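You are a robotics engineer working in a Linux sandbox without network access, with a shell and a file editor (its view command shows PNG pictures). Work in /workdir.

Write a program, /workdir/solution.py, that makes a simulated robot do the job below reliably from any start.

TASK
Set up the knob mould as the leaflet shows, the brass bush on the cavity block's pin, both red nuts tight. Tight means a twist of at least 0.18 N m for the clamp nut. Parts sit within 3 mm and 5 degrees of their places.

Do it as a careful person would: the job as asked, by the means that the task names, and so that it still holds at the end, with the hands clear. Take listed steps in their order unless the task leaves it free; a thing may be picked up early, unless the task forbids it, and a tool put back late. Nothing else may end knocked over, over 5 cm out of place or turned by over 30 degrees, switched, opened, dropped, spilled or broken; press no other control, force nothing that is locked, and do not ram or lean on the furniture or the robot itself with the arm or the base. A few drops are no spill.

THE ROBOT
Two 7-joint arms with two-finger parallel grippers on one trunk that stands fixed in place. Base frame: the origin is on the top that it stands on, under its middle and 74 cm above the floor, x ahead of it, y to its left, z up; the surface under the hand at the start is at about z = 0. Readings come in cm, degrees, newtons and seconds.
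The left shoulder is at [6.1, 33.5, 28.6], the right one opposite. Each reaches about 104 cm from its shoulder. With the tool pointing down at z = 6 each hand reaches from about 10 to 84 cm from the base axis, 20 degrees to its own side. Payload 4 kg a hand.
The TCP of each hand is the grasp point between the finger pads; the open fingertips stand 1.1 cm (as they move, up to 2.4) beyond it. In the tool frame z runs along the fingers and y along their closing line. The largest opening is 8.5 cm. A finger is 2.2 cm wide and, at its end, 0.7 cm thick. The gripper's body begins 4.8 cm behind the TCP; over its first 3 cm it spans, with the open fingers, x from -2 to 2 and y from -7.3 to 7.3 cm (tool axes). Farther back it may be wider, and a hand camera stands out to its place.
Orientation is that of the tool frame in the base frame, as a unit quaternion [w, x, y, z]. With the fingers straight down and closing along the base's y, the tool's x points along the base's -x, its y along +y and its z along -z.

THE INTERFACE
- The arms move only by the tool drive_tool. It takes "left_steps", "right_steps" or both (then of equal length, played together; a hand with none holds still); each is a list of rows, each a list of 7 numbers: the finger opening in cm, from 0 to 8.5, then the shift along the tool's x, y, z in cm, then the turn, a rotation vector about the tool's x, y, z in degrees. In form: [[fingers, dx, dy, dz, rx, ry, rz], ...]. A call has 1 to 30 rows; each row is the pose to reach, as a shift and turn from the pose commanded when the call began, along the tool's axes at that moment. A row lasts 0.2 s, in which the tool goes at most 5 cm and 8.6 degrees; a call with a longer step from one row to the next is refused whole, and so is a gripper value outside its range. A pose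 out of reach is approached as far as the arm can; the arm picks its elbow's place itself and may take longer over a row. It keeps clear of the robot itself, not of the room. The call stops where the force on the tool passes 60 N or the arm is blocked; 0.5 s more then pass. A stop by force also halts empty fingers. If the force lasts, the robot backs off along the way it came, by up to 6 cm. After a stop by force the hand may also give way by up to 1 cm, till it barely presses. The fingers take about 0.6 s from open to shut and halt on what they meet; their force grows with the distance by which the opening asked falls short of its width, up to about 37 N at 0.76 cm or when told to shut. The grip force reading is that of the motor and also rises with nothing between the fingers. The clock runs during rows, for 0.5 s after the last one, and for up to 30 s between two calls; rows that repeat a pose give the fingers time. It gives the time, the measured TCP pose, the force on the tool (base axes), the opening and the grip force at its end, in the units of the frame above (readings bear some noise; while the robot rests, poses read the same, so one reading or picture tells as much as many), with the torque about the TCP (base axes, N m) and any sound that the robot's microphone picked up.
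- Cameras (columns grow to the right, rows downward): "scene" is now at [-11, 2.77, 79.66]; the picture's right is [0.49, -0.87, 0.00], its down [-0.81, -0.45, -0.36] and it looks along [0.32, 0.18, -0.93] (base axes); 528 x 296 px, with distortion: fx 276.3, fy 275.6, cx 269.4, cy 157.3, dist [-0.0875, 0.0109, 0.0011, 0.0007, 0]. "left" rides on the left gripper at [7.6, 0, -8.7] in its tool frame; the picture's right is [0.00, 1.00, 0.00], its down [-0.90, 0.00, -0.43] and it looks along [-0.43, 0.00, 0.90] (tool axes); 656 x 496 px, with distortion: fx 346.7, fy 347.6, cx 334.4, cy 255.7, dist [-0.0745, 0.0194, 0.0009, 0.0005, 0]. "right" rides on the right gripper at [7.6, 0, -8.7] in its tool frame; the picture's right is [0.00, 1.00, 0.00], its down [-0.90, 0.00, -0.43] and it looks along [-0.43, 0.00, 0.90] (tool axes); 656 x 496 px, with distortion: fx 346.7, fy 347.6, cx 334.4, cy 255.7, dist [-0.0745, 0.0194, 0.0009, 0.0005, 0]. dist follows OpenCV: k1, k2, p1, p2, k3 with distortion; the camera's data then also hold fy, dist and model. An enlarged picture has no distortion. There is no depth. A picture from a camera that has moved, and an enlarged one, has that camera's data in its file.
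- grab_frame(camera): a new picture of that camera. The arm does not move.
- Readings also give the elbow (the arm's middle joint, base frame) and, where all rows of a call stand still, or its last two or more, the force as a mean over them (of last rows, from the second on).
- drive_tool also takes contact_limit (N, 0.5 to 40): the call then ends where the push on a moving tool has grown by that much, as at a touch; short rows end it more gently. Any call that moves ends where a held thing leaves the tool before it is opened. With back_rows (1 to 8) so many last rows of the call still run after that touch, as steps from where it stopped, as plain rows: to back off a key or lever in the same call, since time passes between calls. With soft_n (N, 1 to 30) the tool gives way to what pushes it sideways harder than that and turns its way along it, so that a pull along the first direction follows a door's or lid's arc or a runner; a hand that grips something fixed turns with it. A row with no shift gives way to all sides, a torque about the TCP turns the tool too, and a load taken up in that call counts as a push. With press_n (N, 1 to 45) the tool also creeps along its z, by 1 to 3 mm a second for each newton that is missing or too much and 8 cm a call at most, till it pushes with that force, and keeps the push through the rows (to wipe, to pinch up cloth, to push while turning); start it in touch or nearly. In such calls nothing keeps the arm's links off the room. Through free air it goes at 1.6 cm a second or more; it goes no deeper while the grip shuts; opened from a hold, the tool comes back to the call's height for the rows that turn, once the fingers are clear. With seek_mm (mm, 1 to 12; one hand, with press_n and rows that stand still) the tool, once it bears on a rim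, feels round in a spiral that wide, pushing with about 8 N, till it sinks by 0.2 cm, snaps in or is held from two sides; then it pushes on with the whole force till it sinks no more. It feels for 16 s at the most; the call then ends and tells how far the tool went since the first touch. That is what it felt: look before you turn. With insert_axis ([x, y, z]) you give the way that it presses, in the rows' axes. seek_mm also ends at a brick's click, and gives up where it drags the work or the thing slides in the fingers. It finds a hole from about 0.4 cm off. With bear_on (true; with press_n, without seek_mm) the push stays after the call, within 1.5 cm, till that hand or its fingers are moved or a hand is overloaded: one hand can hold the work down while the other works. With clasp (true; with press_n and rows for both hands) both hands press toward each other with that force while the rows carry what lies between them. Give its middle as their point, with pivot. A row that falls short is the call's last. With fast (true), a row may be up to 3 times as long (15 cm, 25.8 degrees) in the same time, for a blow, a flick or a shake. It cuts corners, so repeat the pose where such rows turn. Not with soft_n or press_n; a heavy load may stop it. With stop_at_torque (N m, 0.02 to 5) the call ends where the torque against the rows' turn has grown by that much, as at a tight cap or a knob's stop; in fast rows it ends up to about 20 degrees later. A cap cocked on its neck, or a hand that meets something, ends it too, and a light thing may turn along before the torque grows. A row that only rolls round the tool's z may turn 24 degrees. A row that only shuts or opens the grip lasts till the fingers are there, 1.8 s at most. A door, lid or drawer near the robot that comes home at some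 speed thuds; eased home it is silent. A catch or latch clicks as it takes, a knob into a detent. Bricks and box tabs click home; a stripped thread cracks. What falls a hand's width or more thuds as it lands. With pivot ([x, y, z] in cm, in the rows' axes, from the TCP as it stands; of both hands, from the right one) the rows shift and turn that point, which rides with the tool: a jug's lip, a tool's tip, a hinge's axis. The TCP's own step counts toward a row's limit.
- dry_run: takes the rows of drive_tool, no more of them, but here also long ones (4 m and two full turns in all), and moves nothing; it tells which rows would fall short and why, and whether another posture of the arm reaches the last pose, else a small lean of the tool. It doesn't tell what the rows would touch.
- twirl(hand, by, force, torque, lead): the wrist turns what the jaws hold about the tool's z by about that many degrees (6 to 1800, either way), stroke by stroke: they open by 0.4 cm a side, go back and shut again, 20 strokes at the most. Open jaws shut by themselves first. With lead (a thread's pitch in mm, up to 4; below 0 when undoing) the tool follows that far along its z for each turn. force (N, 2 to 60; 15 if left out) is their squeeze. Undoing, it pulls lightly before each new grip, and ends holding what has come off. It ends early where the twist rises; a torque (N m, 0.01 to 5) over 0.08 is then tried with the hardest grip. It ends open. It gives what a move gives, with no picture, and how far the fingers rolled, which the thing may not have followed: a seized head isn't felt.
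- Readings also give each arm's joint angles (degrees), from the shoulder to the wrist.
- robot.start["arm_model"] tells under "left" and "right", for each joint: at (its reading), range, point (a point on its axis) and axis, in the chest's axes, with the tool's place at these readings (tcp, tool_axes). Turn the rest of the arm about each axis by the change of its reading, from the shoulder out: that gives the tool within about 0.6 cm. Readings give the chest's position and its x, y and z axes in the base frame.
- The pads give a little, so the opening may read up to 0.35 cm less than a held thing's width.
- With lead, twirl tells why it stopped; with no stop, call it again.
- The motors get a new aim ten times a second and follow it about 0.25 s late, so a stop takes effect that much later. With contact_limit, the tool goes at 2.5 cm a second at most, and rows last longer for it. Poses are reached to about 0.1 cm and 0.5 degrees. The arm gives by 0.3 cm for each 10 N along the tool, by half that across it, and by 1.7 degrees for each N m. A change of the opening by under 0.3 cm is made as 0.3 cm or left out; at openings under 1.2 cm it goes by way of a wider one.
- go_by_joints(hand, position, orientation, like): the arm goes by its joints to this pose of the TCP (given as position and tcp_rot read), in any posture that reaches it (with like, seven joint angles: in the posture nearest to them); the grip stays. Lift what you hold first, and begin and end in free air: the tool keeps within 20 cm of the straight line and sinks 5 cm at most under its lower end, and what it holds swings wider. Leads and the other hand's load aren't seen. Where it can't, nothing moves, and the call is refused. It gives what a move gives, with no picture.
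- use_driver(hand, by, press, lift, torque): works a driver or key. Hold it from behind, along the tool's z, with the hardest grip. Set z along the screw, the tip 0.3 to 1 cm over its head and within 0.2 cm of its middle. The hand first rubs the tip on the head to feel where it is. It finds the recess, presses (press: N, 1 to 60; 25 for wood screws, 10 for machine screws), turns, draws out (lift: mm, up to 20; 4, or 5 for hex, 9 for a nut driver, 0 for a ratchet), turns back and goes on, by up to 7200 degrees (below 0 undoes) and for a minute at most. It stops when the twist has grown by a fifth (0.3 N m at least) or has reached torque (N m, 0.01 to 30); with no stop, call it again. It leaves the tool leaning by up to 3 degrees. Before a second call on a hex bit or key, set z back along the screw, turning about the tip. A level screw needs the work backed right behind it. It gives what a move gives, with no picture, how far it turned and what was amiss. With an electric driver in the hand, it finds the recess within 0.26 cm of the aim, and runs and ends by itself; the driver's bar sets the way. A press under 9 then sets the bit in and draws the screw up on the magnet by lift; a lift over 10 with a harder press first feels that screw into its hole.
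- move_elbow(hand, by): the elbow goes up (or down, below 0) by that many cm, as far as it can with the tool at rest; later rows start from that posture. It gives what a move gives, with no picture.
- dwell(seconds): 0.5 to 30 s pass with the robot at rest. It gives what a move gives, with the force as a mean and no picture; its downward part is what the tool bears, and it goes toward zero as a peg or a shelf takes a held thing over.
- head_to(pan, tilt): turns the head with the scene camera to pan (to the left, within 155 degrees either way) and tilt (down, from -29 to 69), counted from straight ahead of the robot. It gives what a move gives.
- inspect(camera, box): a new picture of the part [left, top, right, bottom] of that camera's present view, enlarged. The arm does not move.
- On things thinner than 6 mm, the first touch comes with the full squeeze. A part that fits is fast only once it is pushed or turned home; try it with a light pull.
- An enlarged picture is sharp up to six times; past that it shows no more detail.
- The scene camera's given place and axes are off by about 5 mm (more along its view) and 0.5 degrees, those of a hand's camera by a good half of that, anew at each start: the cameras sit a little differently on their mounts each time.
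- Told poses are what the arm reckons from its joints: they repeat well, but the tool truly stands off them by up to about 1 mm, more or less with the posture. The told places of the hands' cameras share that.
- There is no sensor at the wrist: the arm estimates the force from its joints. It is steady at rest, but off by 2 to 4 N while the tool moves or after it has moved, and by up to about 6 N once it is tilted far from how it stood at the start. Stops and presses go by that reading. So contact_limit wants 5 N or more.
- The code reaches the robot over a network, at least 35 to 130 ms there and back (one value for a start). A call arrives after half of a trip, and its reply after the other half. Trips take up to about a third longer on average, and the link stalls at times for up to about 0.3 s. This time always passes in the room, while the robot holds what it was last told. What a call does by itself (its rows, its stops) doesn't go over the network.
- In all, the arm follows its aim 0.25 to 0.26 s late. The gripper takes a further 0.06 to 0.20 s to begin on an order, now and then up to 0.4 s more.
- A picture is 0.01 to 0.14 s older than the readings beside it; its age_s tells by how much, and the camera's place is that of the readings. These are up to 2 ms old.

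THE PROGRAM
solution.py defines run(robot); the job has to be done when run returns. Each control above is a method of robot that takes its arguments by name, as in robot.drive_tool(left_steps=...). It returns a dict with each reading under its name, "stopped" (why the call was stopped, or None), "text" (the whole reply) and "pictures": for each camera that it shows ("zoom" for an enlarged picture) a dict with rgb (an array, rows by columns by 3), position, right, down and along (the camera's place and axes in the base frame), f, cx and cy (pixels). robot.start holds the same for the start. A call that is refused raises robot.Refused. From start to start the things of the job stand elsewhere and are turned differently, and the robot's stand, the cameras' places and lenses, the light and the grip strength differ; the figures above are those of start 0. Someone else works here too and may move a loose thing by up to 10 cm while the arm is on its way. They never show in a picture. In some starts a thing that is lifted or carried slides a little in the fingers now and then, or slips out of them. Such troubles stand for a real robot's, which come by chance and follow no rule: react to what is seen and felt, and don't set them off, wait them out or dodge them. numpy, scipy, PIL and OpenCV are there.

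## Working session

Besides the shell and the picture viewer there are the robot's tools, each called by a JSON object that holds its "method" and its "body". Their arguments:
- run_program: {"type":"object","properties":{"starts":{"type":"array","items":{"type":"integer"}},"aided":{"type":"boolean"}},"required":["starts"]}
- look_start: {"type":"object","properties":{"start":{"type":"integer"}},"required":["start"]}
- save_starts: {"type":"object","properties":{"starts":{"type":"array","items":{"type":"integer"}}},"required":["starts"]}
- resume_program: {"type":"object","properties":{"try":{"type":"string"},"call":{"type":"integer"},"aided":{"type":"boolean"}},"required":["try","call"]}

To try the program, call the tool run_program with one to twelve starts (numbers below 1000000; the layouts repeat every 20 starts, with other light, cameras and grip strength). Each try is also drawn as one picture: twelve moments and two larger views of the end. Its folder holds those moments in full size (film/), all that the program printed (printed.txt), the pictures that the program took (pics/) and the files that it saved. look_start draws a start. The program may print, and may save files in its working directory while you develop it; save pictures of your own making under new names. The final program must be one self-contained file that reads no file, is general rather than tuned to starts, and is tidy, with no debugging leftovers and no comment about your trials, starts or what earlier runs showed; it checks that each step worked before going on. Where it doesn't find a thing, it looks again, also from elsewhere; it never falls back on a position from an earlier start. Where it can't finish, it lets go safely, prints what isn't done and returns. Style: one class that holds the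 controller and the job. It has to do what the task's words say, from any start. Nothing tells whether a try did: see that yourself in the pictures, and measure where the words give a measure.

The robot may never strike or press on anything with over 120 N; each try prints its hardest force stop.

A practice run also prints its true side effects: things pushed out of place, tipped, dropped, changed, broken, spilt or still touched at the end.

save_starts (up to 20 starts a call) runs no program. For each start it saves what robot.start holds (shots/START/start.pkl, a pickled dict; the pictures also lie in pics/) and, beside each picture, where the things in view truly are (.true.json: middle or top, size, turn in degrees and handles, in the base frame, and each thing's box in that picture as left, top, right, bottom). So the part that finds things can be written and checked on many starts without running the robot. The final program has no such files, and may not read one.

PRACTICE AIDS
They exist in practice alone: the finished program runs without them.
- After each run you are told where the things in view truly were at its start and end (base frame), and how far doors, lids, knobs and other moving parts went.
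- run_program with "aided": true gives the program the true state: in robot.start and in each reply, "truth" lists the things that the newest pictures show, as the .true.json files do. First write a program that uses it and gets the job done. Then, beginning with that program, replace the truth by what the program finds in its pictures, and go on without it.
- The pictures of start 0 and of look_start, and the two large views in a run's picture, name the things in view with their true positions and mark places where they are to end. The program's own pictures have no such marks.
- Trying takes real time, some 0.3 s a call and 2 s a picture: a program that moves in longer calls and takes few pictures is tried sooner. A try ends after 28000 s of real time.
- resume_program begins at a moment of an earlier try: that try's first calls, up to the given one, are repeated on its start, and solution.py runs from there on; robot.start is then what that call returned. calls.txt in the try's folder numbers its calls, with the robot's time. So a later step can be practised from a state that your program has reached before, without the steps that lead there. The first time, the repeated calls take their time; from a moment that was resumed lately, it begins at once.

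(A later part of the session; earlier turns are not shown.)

```bash
cd /workdir; head -c 29000 dev/job.py
```

```text
from arm import *
# ---------------------------------------------------------------- the job

AREA = (0, 56, -52, 52)
STEPS = [SimpleNamespace(kind=kind, seat=frame([*place, seat]), depth=mouth - seat) for kind, place, seat, mouth in (
    ('guide pin', PIN_HOLES[0], 1.0, PLATE), ('guide pin', PIN_HOLES[1], 1.0, PLATE),
    ('cavity block', (0, 0), 1.0, PLATE), ('brass bush', (0, 0), 2.2, 4.05), ('upper half', (0, 0), PLATE, 6.8),
    ('sprue bush', (0, 0), 4.2, 5.0), ('clamp nut', STUDS[0], 5.0, 6.8), ('clamp nut', STUDS[1], 5.0, 6.8))]
NUT_TORQUE = 0.3
NUT_LEAD = 1.25
SAFE_HEIGHT = 9.3
TRIES = 9


class MouldSetter:
    """Drives the robot through the leaflet's steps. A step that goes wrong raises RuntimeError and is tried anew."""

    def __init__(self, robot):
        self.robot = robot
        self.reading = dict(robot.start)
        self.lenses = dict(robot.start['pictures'])
        self.mounts = {hand: inverse(self.pose(hand)) @ camera_pose(self.lenses[hand]) for hand in SIDES}
        self.corrections = {hand: np.eye(4) for hand in SIDES}
        self.calibrated = set()
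        self.scene_shift = None
        self.opening = {hand: 8.5 for hand in SIDES}
        self.hand = 'right'
        self.load = None
        self.board = None
        self.mould = None
        self.parts = []
        self.placed = []
        self.misses = []
        self.last_seen = np.array([25.0, 0.0, 0.0])

    # ------------------------------------------------------------ moving

    def pose(self, hand=None):
        hand = hand or self.hand
        w, x, y, z = self.reading[hand + '_tcp_rot']
        return frame(self.reading[hand + '_position'], Rotation.from_quat([x, y, z, w]).as_matrix())

    def width(self):
        return self.reading[self.hand + '_gripper_width']

    def path_through(self, hand, stops):
        return path(hand, [self.pose(hand)] + stops, -SIDES[hand] * self.reading[hand + '_joint angles'][6])

    def drive(self, rows, **options):
        """Plays rows of a shift and a turn; tells why they were stopped, or None."""
        steps = [[float(value) for value in (self.opening[self.hand], *row)] for row in rows]
        self.reading.update(self.robot.drive_tool(**{self.hand + '_steps': steps}, **options))
        return self.reading['stopped']

    def follow(self, poses, **options):
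        for first in range(0, len(poses), 20):
            base = inverse(poses[first - 1] if first else self.pose())
            moves = [base @ pose for pose in poses[first:first + 20]]
            if self.drive([(*move[:3, 3], *rotvec(move[:3, :3])) for move in moves], **options):
                return self.reading['stopped']
        return None

    def move(self, *stops):
        """Goes through free air by these stops, and checks that it got there."""
        for limit in (2.5, 0.25):
            stopped = self.follow(self.path_through(self.hand, list(stops)))
            if stopped:
                raise RuntimeError(f'the {self.hand} arm was stopped: {stopped}')
            miss = apart(self.pose(), stops[-1]) + np.linalg.norm(rotvec(self.pose()[:3, :3].T @ stops[-1][:3, :3])) / 12
            if miss < 0.25:
                return
            if miss > limit:
                raise RuntimeError(f'the {self.hand} arm fell short')
            stops = stops[-1:]

    def feel(self, goal, force, pace=0.3):
        """Goes straight toward the goal till it meets that force; tells whether it did."""
        start = self.pose()
        shares = np.linspace(0, 1, math.ceil(apart(start, goal) / pace) + 2)[1:]
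        turn = rotvec(goal[:3, :3] @ start[:3, :3].T)
        return self.follow([frame(start[:3, 3] + share * (goal[:3, 3] - start[:3, 3]), rot(share * turn) @ start[:3, :3])
                            for share in shares], contact_limit=force)

    def open_to(self, opening):
        if opening != self.opening[self.hand]:
            self.opening[self.hand] = opening
            self.drive([np.zeros(6)])

    def carried_points(self, hand):
        points = hand_points(round(self.reading[hand + '_gripper_width'], 1))
        if self.load and hand == self.hand:
            return np.vstack([points, apply(self.load.pose, body_points(self.load.kind)[::3])])
        return points

    def raised(self, hand, pose):
        """The pose lifted so that the hand and its load pass over everything on the table."""
        lowest = min(apply(pose, points)[:, 2].min() for points in (self.carried_points(hand), [[0, 0, 2.4]]))
        return shifted(pose, max(0.0, SAFE_HEIGHT - lowest) * UP)

    def rise(self):
        self.move(self.raised(self.hand, self.pose()))

    def route(self, hand, goal, onward=()):
        """Stops that lead clear of everything to the goal, from where the arm can go onward; None if there are none."""
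        start = self.pose(hand)
        up, over = self.raised(hand, start), self.raised(hand, goal)
        strip = [frame([np.clip(pose[0, 3], 29, 33), pose[1, 3], max(pose[2, 3], 14.0)], pose[:3, :3]) for pose in (up, over)]
        near = np.linalg.norm(start[:2, 3] - goal[:2, 3]) < 5 and between(start[:3, 0], goal[:3, 0]) < 10
        for stops in [[goal]] * bool(near) + [[up, over, goal], [up, *strip, over, goal]]:
            poses = self.path_through(hand, stops)
            aloft = [pose for pose in poses if min(apart(pose, start), apart(pose, goal)) > 0.5]
            if all(27 < posture(hand, pose).distance < 68.5 for pose in aloft) and not (
                    aloft and crowding(aloft, self.carried_points(hand)[::2], self.obstacles()) == math.inf):
                if self.reaches(hand, self.path_through(hand, stops + list(onward))):
                    return stops
        return None

    def reaches(self, hand, poses):
        """Whether the arm can follow these poses, by its own reckoning."""
        base, rows, turn = inverse(self.pose(hand)), [], np.zeros(3)
        for pose in poses[::-max(2, math.ceil(len(poses) / 28))][::-1]:
            move = base @ pose
            short = rotvec(move[:3, :3])
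            turn = min(short, short * (1 - 360 / max(np.linalg.norm(short), 1e-6)), key=lambda way: np.linalg.norm(way - turn))
            rows.append([float(value) for value in (self.opening[hand], *move[:3, 3], *turn)])
        try:
            return 'every row is in reach' in self.robot.dry_run(**{hand + '_steps': rows})['text']
        except self.robot.Refused:
            return False

    def choose(self, options, obstacles):
        """The cheapest of these options that its arm can carry out, with its stops; None if there is none.

        An option has a hand, a cost, the poses it goes through, and the points that have to stay clear there."""
        queue = []
        for index, option in enumerate(options):
            hand, last = option.hand, option.poses[-1]
            cost = option.cost + max(strain(hand, pose) for pose in option.poses)
            cost += between(self.pose(hand)[:3, 0], last[:3, 0]) / 200 + 0.8 * (hand != self.hand)
            cost += 2 * sum(apart(last, miss.tool) < 12 and between(last[:3, 0], miss.tool[:3, 0]) < 50 for miss in self.misses)
            if cost < math.inf:
                heapq.heappush(queue, (cost, index, False))
        asked = 0
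        while queue and asked < 25:
            cost, index, weighed = heapq.heappop(queue)
            option = options[index]
            if not weighed:
                cost += crowding(option.poses, option.points, obstacles)
                if cost < math.inf:
                    heapq.heappush(queue, (cost, index, True))
                continue
            asked += 1
            option.stops = self.route(option.hand, option.poses[0], option.poses[1:])
            if option.stops:
                return option
        return None

    def go(self, goal):
        stops = self.route(self.hand, goal)
        if not stops:
            raise RuntimeError(f'no way is clear for the {self.hand} arm')
        self.move(*stops)

    def park(self):
        """Takes the hand aside, out of the head's view and the other arm's way."""
        side = SIDES[self.hand]
        rest = frame([34, 46 * side, 33], pointing_down(-90 * side))
        if apart(self.pose(), rest) > 1:
            self.rise()
            here = self.pose()
            aloft = frame([np.clip(here[0, 3], 29, 36), here[1, 3], max(here[2, 3], 30.0)], here[:3, :3])
            self.move(*(self.board is not None and self.route(self.hand, rest) or [aloft, rest]))

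    def use(self, hand):
        if hand != self.hand:
            self.park()
            self.hand = hand

    # ------------------------------------------------------------ what is known of the table

    def seated(self):
        return [(self.mould.pose @ step.seat, SHAPES[step.kind].solids) for step in self.placed]

    def things(self, but=None):
        """The mould and the parts as (pose, solids)."""
        things = [(part.pose, SHAPES[part.kind].solids) for part in self.parts if part is not but]
        if self.mould is not but and self.mould is not None and not self.mould.held:
            things.append((self.mould.pose, SHAPES['bolster'].solids))
        return things + (self.seated() if self.mould and not self.mould.held else [])

    def floors(self, but=None):
        return [('board', self.board)] + [(thing.kind.replace('closed mould', 'bolster'), thing.pose)
                                          for thing in self.parts + [self.mould]
                                          if thing and thing.kind in BLOCKS and thing is not but]

    def furniture(self):
        leaflet = self.board @ frame([16.3, 0, 0], rot([0, 35, 0]))
        return [(self.board, FIXTURES), (np.eye(4), TRUNK + [rod(5.0, 0, 70)]), (leaflet, [box(5, 36, 0, 34, 5)])]

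    def obstacles(self):
        surfaces = [(np.eye(4), [box(200, 200, -20, -0.25)]), (self.board, [box(14.0, 33.0, -20, BOARD_TOP - 0.25)])]
        return self.things() + self.furniture() + surfaces

    def may_be(self, kind, pose):
        """Whether a loose part may be there: it is no print on the leaflet, is not in its seat, and is no known mistake."""
        middle = middle_of(kind, pose)
        seats = [middle_of(kind, self.mould.pose @ step.seat) for step in self.placed if step.kind == kind]
        misses = [miss for miss in self.misses if miss.kind == kind and np.linalg.norm((miss.place - middle)[:2]) < 1.5]
        return (apply(inverse(self.board), middle)[0] < 16.3 and len(misses) < 3
                and all(np.linalg.norm((seat - middle)[:2]) > 3.2 for seat in seats))

    # ------------------------------------------------------------ looking

    def window(self, camera, pose, points):
        """The box of the camera's picture that holds these points."""
        lens = self.lenses[camera]
        local = apply(inverse(pose), points)
        flat = np.clip(local[:, :2] / np.maximum(local[:, 2:], 1.0), -1.2, 1.2)
        at = flat * (1 + lens['dist'][0] * (flat ** 2).sum(1, keepdims=True)) * lens['f'] + [lens['cx'], lens['cy']]
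        limit = np.array(lens['rgb'].shape[1::-1]) - 1
        return np.clip(at.min(0), 0, limit - 40), np.clip(at.max(0), 40, limit)

    def enlarged(self, camera, low, high):
        return self.robot.inspect(camera=camera, box=[int(value) for value in (*low, *high)])['pictures']['zoom']

    def look(self, kind, pose, margin):
        """An enlarged view from the hand of a part at this pose and of that margin round it."""
        camera = self.pose() @ self.mounts[self.hand]
        points = apply(pose, body_points(kind))
        points = np.vstack([points + sign * margin * camera[:3, axis] for sign in (-1, 1) for axis in (0, 1)])
        picture = self.enlarged(self.hand, *self.window(self.hand, camera, points))
        view = make_view(picture['rgb'], picture['f'], (picture['cx'], picture['cy']),
                         camera_pose(picture) @ self.corrections[self.hand])
        view = reduced(view, 60 / scale_at(view, middle_of(kind, pose)))
        view.screens = [(self.pose(), finger_solids(self.width()))]
        return view

    def survey(self):
        """Finds the board, the mould and the loose parts from the head, with both arms aside."""
        for hand in sorted(SIDES, key=lambda hand: hand != self.hand) + [self.hand]:
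            self.use(hand)
        self.park()
        self.robot.head_to(pan=0, tilt=66)
        self.lenses['scene'] = self.robot.grab_frame(camera='scene')['pictures']['scene']
        corners = [[x, y, 0] for x in AREA[:2] for y in (0.85 * AREA[2], 0.85 * AREA[3])]
        cuts = np.linspace(*self.window('scene', camera_pose(self.lenses['scene']), corners), 4)
        view = plan_view([self.enlarged('scene', (cuts[i, 0], cuts[j, 1]), (cuts[i + 1, 0], cuts[j + 1, 1]))
                          for i in range(3) for j in range(3)], AREA, 14)
        board = find_board(view, AREA)
        if support('board', view, board) < 0.4:
            raise RuntimeError('the board is not in view')
        if self.scene_shift is not None:
            shift = (self.board[:3, 3] - board[:3, 3]) if apart(self.board, board) < 2 else self.scene_shift
            view.pose, board = shifted(view.pose, shift), shifted(board, shift)
        self.board = board
        view.screens = [(np.eye(4), TRUNK)]
        self.parts = []
        self.take_stock(view, AREA)

    def take_stock(self, view, area, thorough=False):
        """Adds what a plan view shows to what is known. If thorough, it also looks on top of the big parts."""
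        covers = [(self.board, FIXTURES + [LABEL, box(20, 60, 0, 0, 36.3)]), (np.eye(4), TRUNK)]
        if not thorough or self.mould is None:
            kind = self.mould.kind if self.mould else 'bolster'
            for found in find_parts(view, area, {kind: 1}, [('board', self.board)], covers, self.may_be):
                self.note_mould(found.pose)
        if self.mould:
            covers += [(self.mould.pose, STUD_RODS if thorough else SHAPES['bolster'].solids)] + self.seated()
        covers += [(part.pose, SHAPES[part.kind].solids) for part in self.parts if not thorough or part.kind not in BLOCKS]
        wanted = collections.Counter(step.kind for step in STEPS[len(self.placed):])
        wanted.subtract(part.kind for part in self.parts + [self.load] if part)
        wanted = {kind: wanted[kind] for kind in LEAST_SUPPORT if wanted[kind] > 0}
        self.parts += find_parts(view, area, wanted, self.floors(), covers, self.may_be)

    def note_mould(self, pose):
        """Takes a rough pose of the mould, unless it only bears out the exact one."""
        if self.mould is None:
            self.mould = SimpleNamespace(kind='bolster', pose=pose, exact=False, held=False)
        if not self.mould.held:
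            if pose[:3, 0] @ self.mould.pose[:3, 0] < 0:
                pose = pose @ frame(axes=rot(180 * UP))
            if apart(pose, self.mould.pose) > 0.6 or between(pose[:3, 0], self.mould.pose[:3, 0]) > 2.5:
                self.mould.pose, self.mould.exact = pose, False

    def viewpoint(self, place, hands, aside=(0, 0), roll=None, height=0.0):
        """Takes one of the hands to where its camera sees the place; aside is the place's offset in the tool's axes."""
        options = []
        for hand, azimuth, lean in itertools.product(hands, range(0, 360, 15), ((0, 0), (0, 22), (0, -22), (22, 0), (-22, 0))):
            axes = pointing_down(azimuth) @ rot([*lean, 0])
            tool = frame(place - axes @ [*aside, 0], axes)
            tool = tool @ frame((self.raised(hand, tool)[2, 3] - tool[2, 3] + height) / axes[2, 2] * UP)
            turn = 0 if roll is None else abs(wrap(azimuth - posture(hand, tool).bearing - roll)) / 20
            options.append(SimpleNamespace(hand=hand, cost=3 * any(lean) + turn, poses=[tool], points=self.carried_points(hand)))
        option = self.choose(options, self.furniture())
        if not option:
            raise RuntimeError('no hand can look there')
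        self.use(option.hand)
        if not self.load:
            self.open_to(max(self.opening[self.hand], 6.0))
        self.move(*option.stops)

    def missed(self, thing):
        self.misses.append(SimpleNamespace(kind=thing.kind, place=middle_of(thing.kind, thing.pose), tool=self.pose()))
        return RuntimeError(f'the {thing.kind} is not where it was seen')

    def see(self, thing, more_screens=()):
        """Measures the mould or a loose part with the hand's camera; gives the view."""
        view = self.look(thing.kind, thing.pose, 1.5 if thing.kind in BLOCKS else 2.5)
        fingers = view.screens
        view.screens = fingers + list(more_screens) + [item for item in self.things(but=thing)
                                                       if item[1] is not SHAPES['upper half'].solids or thing is not self.mould]
        if self.load:
            view.screens.append((self.pose() @ self.load.pose, SHAPES[self.load.kind].solids))
        floors = [('board', self.board)] if thing is self.mould else self.floors(but=thing)
        pose, score = recognise(thing.kind, view, thing.pose, 2.0, floors)
        self.log('see', thing, pose, score, view)
        if score < LEAST_SUPPORT[thing.kind] - 0.08:
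            raise self.missed(thing)
        if tilt(pose) < 3 and thing.kind not in BLOCKS:
            pose = displaced(thing.kind, pose, [0, 0, 0, *swing(pose[:3, 2], UP)])
        thing.pose, view.screens = pose, fingers
        return view

    def see_load(self):
        """Measures how the part lies between the fingers."""
        kind = self.load.kind
        if abs(self.width() - GRIPS[kind][0]) > 0.35:
            raise RuntimeError(f'the {kind} has slipped')
        view = self.look(kind, self.pose() @ self.load.pose, 1.2)
        view.pose = inverse(self.pose()) @ view.pose
        view.screens = [(np.eye(4), finger_solids(self.width()))]
        pose, score = find_in_hand(kind, view, self.load.pose)
        self.log('load', self.load, pose, score, view)
        if score > 0.3:
            self.load.pose = pose

    def calibrate(self):
        """Finds how the hand's camera truly sits on its mount, from views of the mould from all round."""
        self.corrections[self.hand] = np.eye(4)
        rough, sightings = self.mould.pose, []
        rolls = [-135, -45, 45, 135][::1 if SIDES[self.hand] * self.reading[self.hand + '_joint angles'][6] > 0 else -1]
        for roll, aside in zip(rolls, ((0, 3.5), (0, -3.5), (2.5, 0), (-2.5, 0))):
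            self.viewpoint(apply(self.mould.pose, PLATE * UP), [self.hand], aside, roll, 1.5)
            view = self.see(self.mould)
            sightings.append((view.pose, refine(self.mould.kind, view, self.mould.pose, [1, 1, 1, 3, 3, 3], (0.2, 0.12, 0.07, 0.04))))
        level = self.stands_firm(sightings[-1][1], 2.5)
        correction, pose, error = solve_mount(sightings, BOARD_TOP if level else None)
        self.log('cal', level, np.r_[correction[:3, 3], rotvec(correction[:3, :3])].round(2), round(error, 3))
        if error > 0.2:
            raise RuntimeError('the views of the bolster disagree')
        self.corrections[self.hand], self.mould.pose, self.mould.exact = correction, pose, True
        if level:
            self.calibrated.add(self.hand)
        if self.scene_shift is None and apart(rough, pose) < 2:
            self.scene_shift = (middle_of('bolster', pose) - middle_of('bolster', rough)) * [1, 1, 0]
            self.board = shifted(self.board, self.scene_shift)
            for part in self.parts:
                part.pose = shifted(part.pose, self.scene_shift)

    def search(self, kind):
        """Looks over the table with the hands' cameras for a part that the head doesn't see."""
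        spots = [np.array([x, y, 0.0]) for x in (9, 26, 43) for y in (-36, -18, 0, 18, 36)]
        for spot in [self.last_seen] + sorted(spots, key=lambda spot: np.linalg.norm(spot - self.last_seen)):
            try:
                self.viewpoint(spot * [1, 1, 0], list(SIDES), height=6.0)
            except RuntimeError:
                continue
            area = (spot[0] - 12, spot[0] + 12, spot[1] - 12, spot[1] + 12)
            corners = [[x, y, 0] for x in area[:2] for y in area[2:]]
            picture = self.enlarged(self.hand, *self.window(self.hand, self.pose() @ self.mounts[self.hand], corners))
            view = plan_view([picture], area, 14)
            view.pose = camera_pose(picture) @ self.corrections[self.hand] @ inverse(camera_pose(picture)) @ view.pose
            view.screens = [(self.pose(), finger_solids(self.width())), (np.eye(4), TRUNK)]
            self.take_stock(view, area, thorough=True)
            if any(thing and thing.kind == kind for thing in self.parts + [self.mould]):
                return
        raise RuntimeError(f'the {kind} is nowhere to be seen')

    # ------------------------------------------------------------ picking up and putting down

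    def plan_grasp(self, thing, hands):
        width = GRIPS[thing.kind][0]
        top = apply(thing.pose, body_points(thing.kind))[:, 2].max()
        options = []
        for cost, tool, pose in grasps(thing.kind, thing.pose, self.floors(but=thing)):
            back = (top + 1.0 - apply(tool, [[-1.1, 0, 2.4], [1.1, 0, 2.4]])[:, 2].min()) / -tool[2, 2]
            approach = [tool @ frame(-share * back * UP) for share in (1, 0.6, 0.3, 0)]
            for hand, (extra, spare) in itertools.product(hands, ((0, 1.6), (0.7, 0.8))):
                opening = round(min(width + spare, 8.5), 1)
                options.append(SimpleNamespace(hand=hand, cost=cost + extra, poses=approach, part=pose, opening=opening,
                                               points=hand_points(opening)))
        options = [option for option in options
                   if strain(option.hand, shifted(option.poses[-1], (SAFE_HEIGHT - 1) * UP)) < math.inf]
        return self.choose(options, self.obstacles())

    def pick(self, thing):
        """Grasps the mould or a loose part and lifts it."""
        self.last_seen = middle_of(thing.kind, thing.pose)
        plan = self.plan_grasp(thing, list(SIDES))
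        for looks in range(6):
            if not plan:
                raise RuntimeError(f'the fingers have no room at the {thing.kind}')
            self.use(plan.hand)
            standoff = plan.poses[0]
            if thing is not self.mould and self.hand not in self.calibrated:
                self.calibrate()
            elif looks > 1 and apart(self.pose(), standoff) < 0.5 and between(self.pose()[:3, 0], standoff[:3, 0]) < 5:
                break
            self.open_to(plan.opening)
            self.go(standoff if looks else self.raised(self.hand, standoff))
            self.see(thing)
            plan = self.plan_grasp(thing, list(SIDES))
        else:
            raise RuntimeError(f'the {thing.kind} looks different each time')
        self.open_to(plan.opening)
        self.move(plan.poses[0])
        if self.feel(plan.poses[-1], 8) and apart(self.pose(), plan.poses[-1]) > 0.3:
            self.follow(self.path_through(self.hand, [plan.poses[0]]))
            raise self.missed(thing)
        self.open_to(0.0)
        self.log('grip', thing.kind, self.width(), round(between(self.pose()[:3, 2], -UP)))
        if abs(self.width() - GRIPS[thing.kind][0]) > 0.3:
            self.open_to(plan.opening)
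            raise self.missed(thing)
        pose = inverse(self.pose()) @ plan.part
        self.load = SimpleNamespace(kind=thing.kind, pose=shifted(pose, [0, -middle_of(thing.kind, pose)[1], 0]))
        self.mould.held = thing is self.mould
        self.parts = [part for part in self.parts if part is not thing]
        self.rise()
        self.see_load()

    def release(self):
        self.open_to(round(min(GRIPS[self.load.kind][0] + 1.2, 8.5), 1))
        self.load, self.mould.held = None, False

    def stands_firm(self, pose, slant=1.5):
        """Whether the bolster at this pose lies level, with all its feet on the board."""
        feet = apply(pose, [[x, y, 0] for x in (-6.6, 6.6) for y in (-3.0, 3.0)])
        return tilt(pose) < slant and ground(feet, [('board', self.board)]).min() > 0

    def suits(self, pose):
        """Whether the mould can be set up at this pose: it stands firm, and both hands can turn over it."""
        studs = apply(pose, [(*stud, 0) for stud in STUDS])
        return self.stands_firm(pose) and (np.abs(studs[:, :2] - [30, 0]) < [11.5, 21]).all()

    def put_down(self):
        """Sets the load on a free spot of the board, upright if the hand can do that."""
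        kind, held = self.load.kind, self.load.pose
        up = held[:3, 2] if between(held[:3, 2], -UP) < 56 else np.cross(held[:3, 2], np.cross(-UP, held[:3, 2]))
        axes = rot(swing(self.pose()[:3, :3] @ up, UP)) @ self.pose()[:3, :3]
        others = self.things() + self.furniture()
        opening = round(min(GRIPS[kind][0] + 1.2, 8.5), 1)
        options = []
        for x, y in itertools.product(np.arange(-10, 10.1, 2), np.arange(-28, 28.1, 2)):
            spot = apply(self.board, [x, y, BOARD_TOP])
            for turn in range(0, 360, 30):
                pose = resting(kind, rot(turn * UP) @ axes @ held[:3, :3], spot, BOARD_TOP)
                points = apply(pose, body_points(kind)[::7])
                room = min(distances(points, *other).min() for other in others)
                if room < 1.0 and kind not in BLOCKS:
                    break
                if room > 1.0 and (self.suits(pose) if self.mould.held else ground(points, [('board', self.board)]).min() > 0):
                    tool = pose @ inverse(held)
                    cost = max(5 - room, 0) + np.linalg.norm(spot - self.pose()[:3, 3]) / 12 + np.linalg.norm(spot - [29, 0, 0]) / 12
                    options.append(SimpleNamespace(hand=self.hand, cost=cost, part=pose, points=hand_points(opening),
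                                                   poses=[self.raised(self.hand, tool), shifted(tool, 2.5 * UP), shifted(tool, 0.4 * UP)]))
        option = self.choose(options, self.obstacles())
        if not option:
            raise RuntimeError(f'there is no room to put the {kind} down')
        self.last_seen = middle_of(kind, option.part)
        self.move(*option.stops, option.poses[1])
        self.see_load()
        pose = self.pose() @ self.load.pose
        turn = swing(pose[:3, 2], UP) if tilt(option.part) < 1 else np.zeros(3)
        pose = resting(kind, rot(turn) @ pose[:3, :3], middle_of(kind, option.part), BOARD_TOP)
        self.move(shifted(pose, 0.8 * UP) @ inverse(self.load.pose))
        self.feel(shifted(pose, -0.8 * UP) @ inverse(self.load.pose), 6 + 8 * (kind in BLOCKS), 0.15)
        if self.mould.held:
            self.mould.pose, self.mould.exact = pose, False
        else:
            self.parts.append(SimpleNamespace(kind=kind, pose=pose, score=1.0))
        self.release()
        self.rise()

    # ------------------------------------------------------------ the steps

    def see_mould(self, hands):
        """Measures the mould with one of the hands."""
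        aside = (0, 9) if self.load and self.load.kind in BLOCKS else (0, 0)
        self.viewpoint(apply(self.mould.pose, PLATE * UP), hands, aside)
        if self.hand not in self.calibrated:
            self.calibrate()
        else:
            self.see(self.mould)
            self.mould.exact = True

    def ready_bolster(self):
        """The leaflet's first step: the bolster lies flat."""
        if self.mould is None:
            self.search('bolster')
        for _ in range(3):
            if self.mould.held:
                self.put_down()
            if not self.mould.exact:
                self.see_mould([self.hand] if self.load else list(SIDES))
            if self.suits(self.mould.pose):
                return
            if self.load:
                self.put_down()
            self.pick(self.mould)
        raise RuntimeError('the bolster does not lie flat')

    def tool_at(self, step, height, spin=None):
        """The tool's pose that holds the load at that height over its seat, with the least turn or at that spin."""
        held = self.load.pose
        if spin is None:
            spin = rotvec((inverse(self.mould.pose) @ self.pose() @ held)[:3, :3])
            axes = rot(swing(rot(spin)[:, 2], UP)) @ rot(spin)
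            spin = round(heading(axes[:, 0]) / 180) * 180 if step.kind in BLOCKS else heading(axes[:, 0])
        return self.mould.pose @ step.seat @ frame(height * UP, rot(spin * UP)) @ inverse(held)

    def height_of_load(self, step):
        return (inverse(self.mould.pose @ step.seat) @ self.pose() @ self.load.pose)[2, 3]

    def insert(self, step):
        """Brings the load to its seat and lets go; tells whether that was possible as it is held."""
        self.last_seen = self.mould.pose[:3, 3]
        if step.kind in BLOCKS:
            self.see_mould([self.hand])
        points = hand_points(round(GRIPS[step.kind][0] + 1.2, 1))
        options = []
        for spin in range(0, 
```

```bash
cd /workdir; tail -c +29001 dev/job.py; cat dev/debug.py dev/build.py
```

```text
360, 180 if step.kind in BLOCKS else 15):
            poses = [self.tool_at(step, height, spin) for height in (step.depth + 0.7, step.depth / 2 + 0.3, 0.5)]
            options.append(SimpleNamespace(hand=self.hand, cost=0, poses=[self.raised(self.hand, poses[0])] + poses, points=points))
        option = self.choose(options, self.obstacles())
        if not option:
            return False
        self.move(*option.stops)
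        for attempt in range(4):
            if step.kind not in BLOCKS:
                self.see(self.mould)
            self.see_load()
            self.move(self.tool_at(step, step.depth + 0.7))
            self.see_load()
            self.move(self.tool_at(step, step.depth + 0.4))
            self.feel(self.tool_at(step, -0.5), 10, 0.25)
            self.log('in', step.kind, round(self.height_of_load(step), 2), self.reading[self.hand + '_ft_force'])
            if self.height_of_load(step) < step.depth - 0.33:
                break
            self.rise()
        else:
            return False
        if step.kind != 'clamp nut' and self.height_of_load(step) > 0.08:
            self.feel(shifted(self.pose(), -(self.height_of_load(step) + 1.3) * UP), 34, 0.2)
            self.log('push', step.kind, round(self.height_of_load(step), 2), self.reading[self.hand + '_ft_force'])
        self.release()
        self.placed.append(step)
        self.rise()
        return True

    def height_in_seat(self, step):
        """Looks how far the step's part stands proud of its seat; None if it isn't there."""
        centre = apply(self.mould.pose, step.seat[:3, 3])
        for roll in (None, 80, -80):
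            if roll is not None or np.linalg.norm((self.pose()[:3, 3] - centre)[:2]) > 3 or self.pose()[2, 2] > -0.95:
                self.viewpoint(centre, [self.hand], roll=roll)
            self.open_to(max(self.opening[self.hand], 6.0))
            view = self.see(self.mould)
            view.screens += [(self.mould.pose, SHAPES['bolster'].solids[:1 if step.kind in BLOCKS else 3])] + [
                item for item, other in zip(self.seated(), self.placed) if other is not step]
            pose, score = find_in_seat(step.kind, view, self.mould.pose @ step.seat, step.depth + 0.3)
            local = inverse(self.mould.pose @ step.seat) @ pose
            self.log('seat', step, pose, score, view, local)
            if score > 0.4 and np.linalg.norm(local[:2, 3]) < 0.25 and tilt(local) < 5:
                return local[2, 3]
        return None

    def over_seat(self, step, height, opening):
        """Takes the hand along the seat's axis till its fingertips are that high over the seat."""
        options = []
        for spin in range(0, 360, 15):
            tool = self.mould.pose @ step.seat @ frame((height + fingertip(opening)) * UP, pointing_down(spin))
            options.append(SimpleNamespace(hand=self.hand, cost=0, poses=[self.raised(self.hand, tool), tool], points=hand_points(opening)))
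        option = self.choose(options, self.furniture() + [(self.mould.pose, STUD_RODS)])
        if not option:
            raise RuntimeError(f'the hand cannot get at the {step.kind}')
        self.open_to(opening)
        self.move(*option.stops)
        if self.feel(option.poses[-1], 8) and apart(self.pose(), option.poses[-1]) > 0.6:
            raise RuntimeError(f'something is in the way at the {step.kind}')

    def press_home(self, step, proud):
        """Presses on the part with the fingertips."""
        self.over_seat(step, proud + size(step.kind)[1] + 0.4, 1.25 if step.kind == 'brass bush' else 0.0)
        self.drive([np.zeros(6)] * 15, press_n=45)
        self.drive([[0, 0, -4.5, 0, 0, 0]])
        self.rise()

    def tighten(self, step, proud):
        """Runs the nut down its stud; tells whether the twist has risen to the torque asked for."""
        width, height = GRIPS[step.kind]
        self.over_seat(step, proud + height + fingertip(width) - fingertip(4.0) + 0.05, 4.0)
        for _ in range(5):
            self.reading.update(self.robot.twirl(hand=self.hand, by=1440, force=15, torque=NUT_TORQUE, lead=NUT_LEAD))
            self.log('twirl', self.reading['text'])
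            tight = 'rose to the torque' in self.reading['text']
            tips = (inverse(self.mould.pose @ step.seat) @ self.pose())[2, 3] - fingertip(width)
            if tight or tips < 0.2:
                break
        self.open_to(4.4)
        self.rise()
        return tight

    def secure(self, step):
        """Sees to it that the placed part is home, and a nut tight."""
        tight = step.kind != 'clamp nut'
        for attempt in range(5):
            proud = self.height_in_seat(step)
            if proud is None:
                self.placed.pop()
                raise RuntimeError(f'the {step.kind} is not in its seat')
            if tight and proud < (0.15 if attempt == 0 else 0.24):
                return
            if step.kind == 'clamp nut':
                tight = self.tighten(step, proud)
            else:
                self.press_home(step, proud)
        raise RuntimeError(f'the {step.kind} does not go home')

    def fit(self, step, retry):
        """Carries out one step of the leaflet, from wherever an earlier try of it has left off."""
        self.ready_bolster()
        if retry and not self.load and not any(step is other for other in self.placed):
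            self.see_mould(list(SIDES))
            self.placed.append(step)
            if self.height_in_seat(step) is None:
                self.placed.pop()
        for _ in range(4):
            if any(step is other for other in self.placed):
                break
            if not self.load:
                if not any(part.kind == step.kind for part in self.parts):
                    self.search(step.kind)
                self.pick(max((part for part in self.parts if part.kind == step.kind), key=lambda part: part.score))
            if not self.insert(step):
                self.put_down()
        else:
            raise RuntimeError(f'the {step.kind} does not go in')
        self.secure(step)
        if step.kind == 'upper half':
            self.mould.kind = 'closed mould'

    def recover(self):
        """After a setback: lets go of nothing that is still held, draws back and looks at the table anew."""
        if self.load and self.width() < 0.6 * GRIPS[self.load.kind][0]:
            self.last_seen = self.pose()[:3, 3]
            self.load, self.mould.held = None, False
        self.survey()

    def finish(self):
        """Puts down what is still held and takes the hands away."""
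        for action in (lambda: self.load and self.put_down(), self.park):
            try:
                action()
            except (RuntimeError, self.robot.Refused) as trouble:
                print(f'While clearing away: {trouble}.')

    def run(self):
        for number, step in enumerate(STEPS):
            for attempt in range(TRIES):
                try:
                    if attempt or not number:
                        self.recover()
                    self.fit(step, attempt > 0)
                    print(f'The {step.kind} is in place.')
                    break
                except (RuntimeError, self.robot.Refused) as trouble:
                    print(f'Setback: {trouble}.')
            else:
                self.finish()
                print('Not done: ' + ', '.join(left.kind for left in STEPS[number:]) + '.')
                return
        self.finish()
        print('The mould is set up.')

    def log(self, *values):
        pass


def run(robot):
    MouldSetter(robot).run()


# ---- dev only
import time as _time, traceback as _tb, pickle as _pk
_N={'mould bolster':'bolster','upper mould half':'upper half'}
class _Spy:
    def __init__(s,r): s.r=r; s.n=0; s.truth={}; s.start=r.start; s.Refused=r.Refused; s.pics=0
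    def __getattr__(s,k):
        f=getattr(s.r,k)
        def g(**kw):
            s.n+=1; r=f(**kw)
            if k=='inspect': s.truth=r.get('truth') or []; s.pics+=1
            if k=='dry_run' and 'every row' not in r['text']: print('   #%d dry:'%s.n,r['text'][:150].replace('\n',' '))
            elif r.get('stopped') and 'contact_limit' not in kw: print('   #%d stopped:'%s.n,r['stopped'])
            for l in r['text'].split('\n'):
                if 'sound' in l[:12] or 'heard' in l: print('   #%d'%s.n,l[:120])
            return r
        return g
def _log(self,tag,*a):
    R=self.robot; head='  #%d t%.0f %s %s'%(R.n,self.reading['t'],self.hand[0],tag)
    if tag in('see','load','seat'):
        th,pose,score,view=a[:4]; k=th.kind
        W=self.pose()@pose if tag=='load' else pose; m=middle_of(k,W)
        if k in('bolster','closed mould'): m=apply(W,[0,0,3.4])
        tr=[t for t in R.truth if _N.get(t['name'],t['name'])==k.replace('closed mould','bolster')]
        e=''
        if tr:
            t=min(tr,key=lambda t:np.linalg.norm(t['centre']-m)); e=' ERR %s tilt %s'%((m-t['centre']).round(2),t.get('tilt'))
        if tag=='load': x=' d %s %.1fdeg'%((middle_of(k,pose)-middle_of(k,th.pose)).round(2),between(pose[:3,2],th.pose[:3,2]))
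        elif tag=='seat': x=' local %s %.1fdeg'%(a[4][:3,3].round(2),tilt(a[4]))
        else: x=' at %s tilt %.1f'%(m.round(2),tilt(W))
        print(head,k,'%.2f'%score+x+e)
        img=view.rgb.copy(); _,at,_,_=seen_edges(k,view,inverse(view.pose)@pose)
        for p in at: cv2.circle(img,(int(p[0]*16),int(p[1]*16)),14,(255,0,255),-1,cv2.LINE_AA,4)
        cv2.imwrite('o%03d_%s.jpg'%(R.n,tag),img[:,:,::-1])
    elif tag=='twirl':
        print(head,self.pose()[:3,3].round(2),[l[:130] for l in a[0].split('\n') if not l.startswith(('t:','left','right','chest','head'))])
    else: print(head,*a)
MouldSetter.log=_log
_sv=MouldSetter.survey
def _survey(self):
    _sv(self); print('  #%d survey'%self.robot.n,' '.join('%s%s/%.2f/t%d'%(p.kind[:2],middle_of(p.kind,p.pose)[:2].round(1).tolist(),getattr(p,'score',1),tilt(p.pose)) for p in [self.mould]+self.parts if p))
MouldSetter.survey=_survey
def run(robot):
    t=_time.process_time(); s=_Spy(robot); MouldSetter(s).run(); print('calls',s.n,'pics',s.pics,'cpu %.0f'%(_time.process_time()-t))
import sys,re
out=''
for f in ('geo','shapes','vision','find','arm','job'):
    s=open('/workdir/dev/%s.py'%f).read()
    if f!='geo': s='\n\n'+s.split('\n',1)[1]
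    out+=s
if 'final' in sys.argv:
    out=re.sub(r'\n    def log\(self, \*values\):\n        pass\n','',out)
    out=re.sub(r'^ *self\.log\(.*\n','',out,flags=re.M)
else: out+=open('/workdir/dev/debug.py').read()
open('/workdir/solution.py','w').write(out)
compile(out,'solution.py','exec'); print(out.count('\n'),'lines')
```

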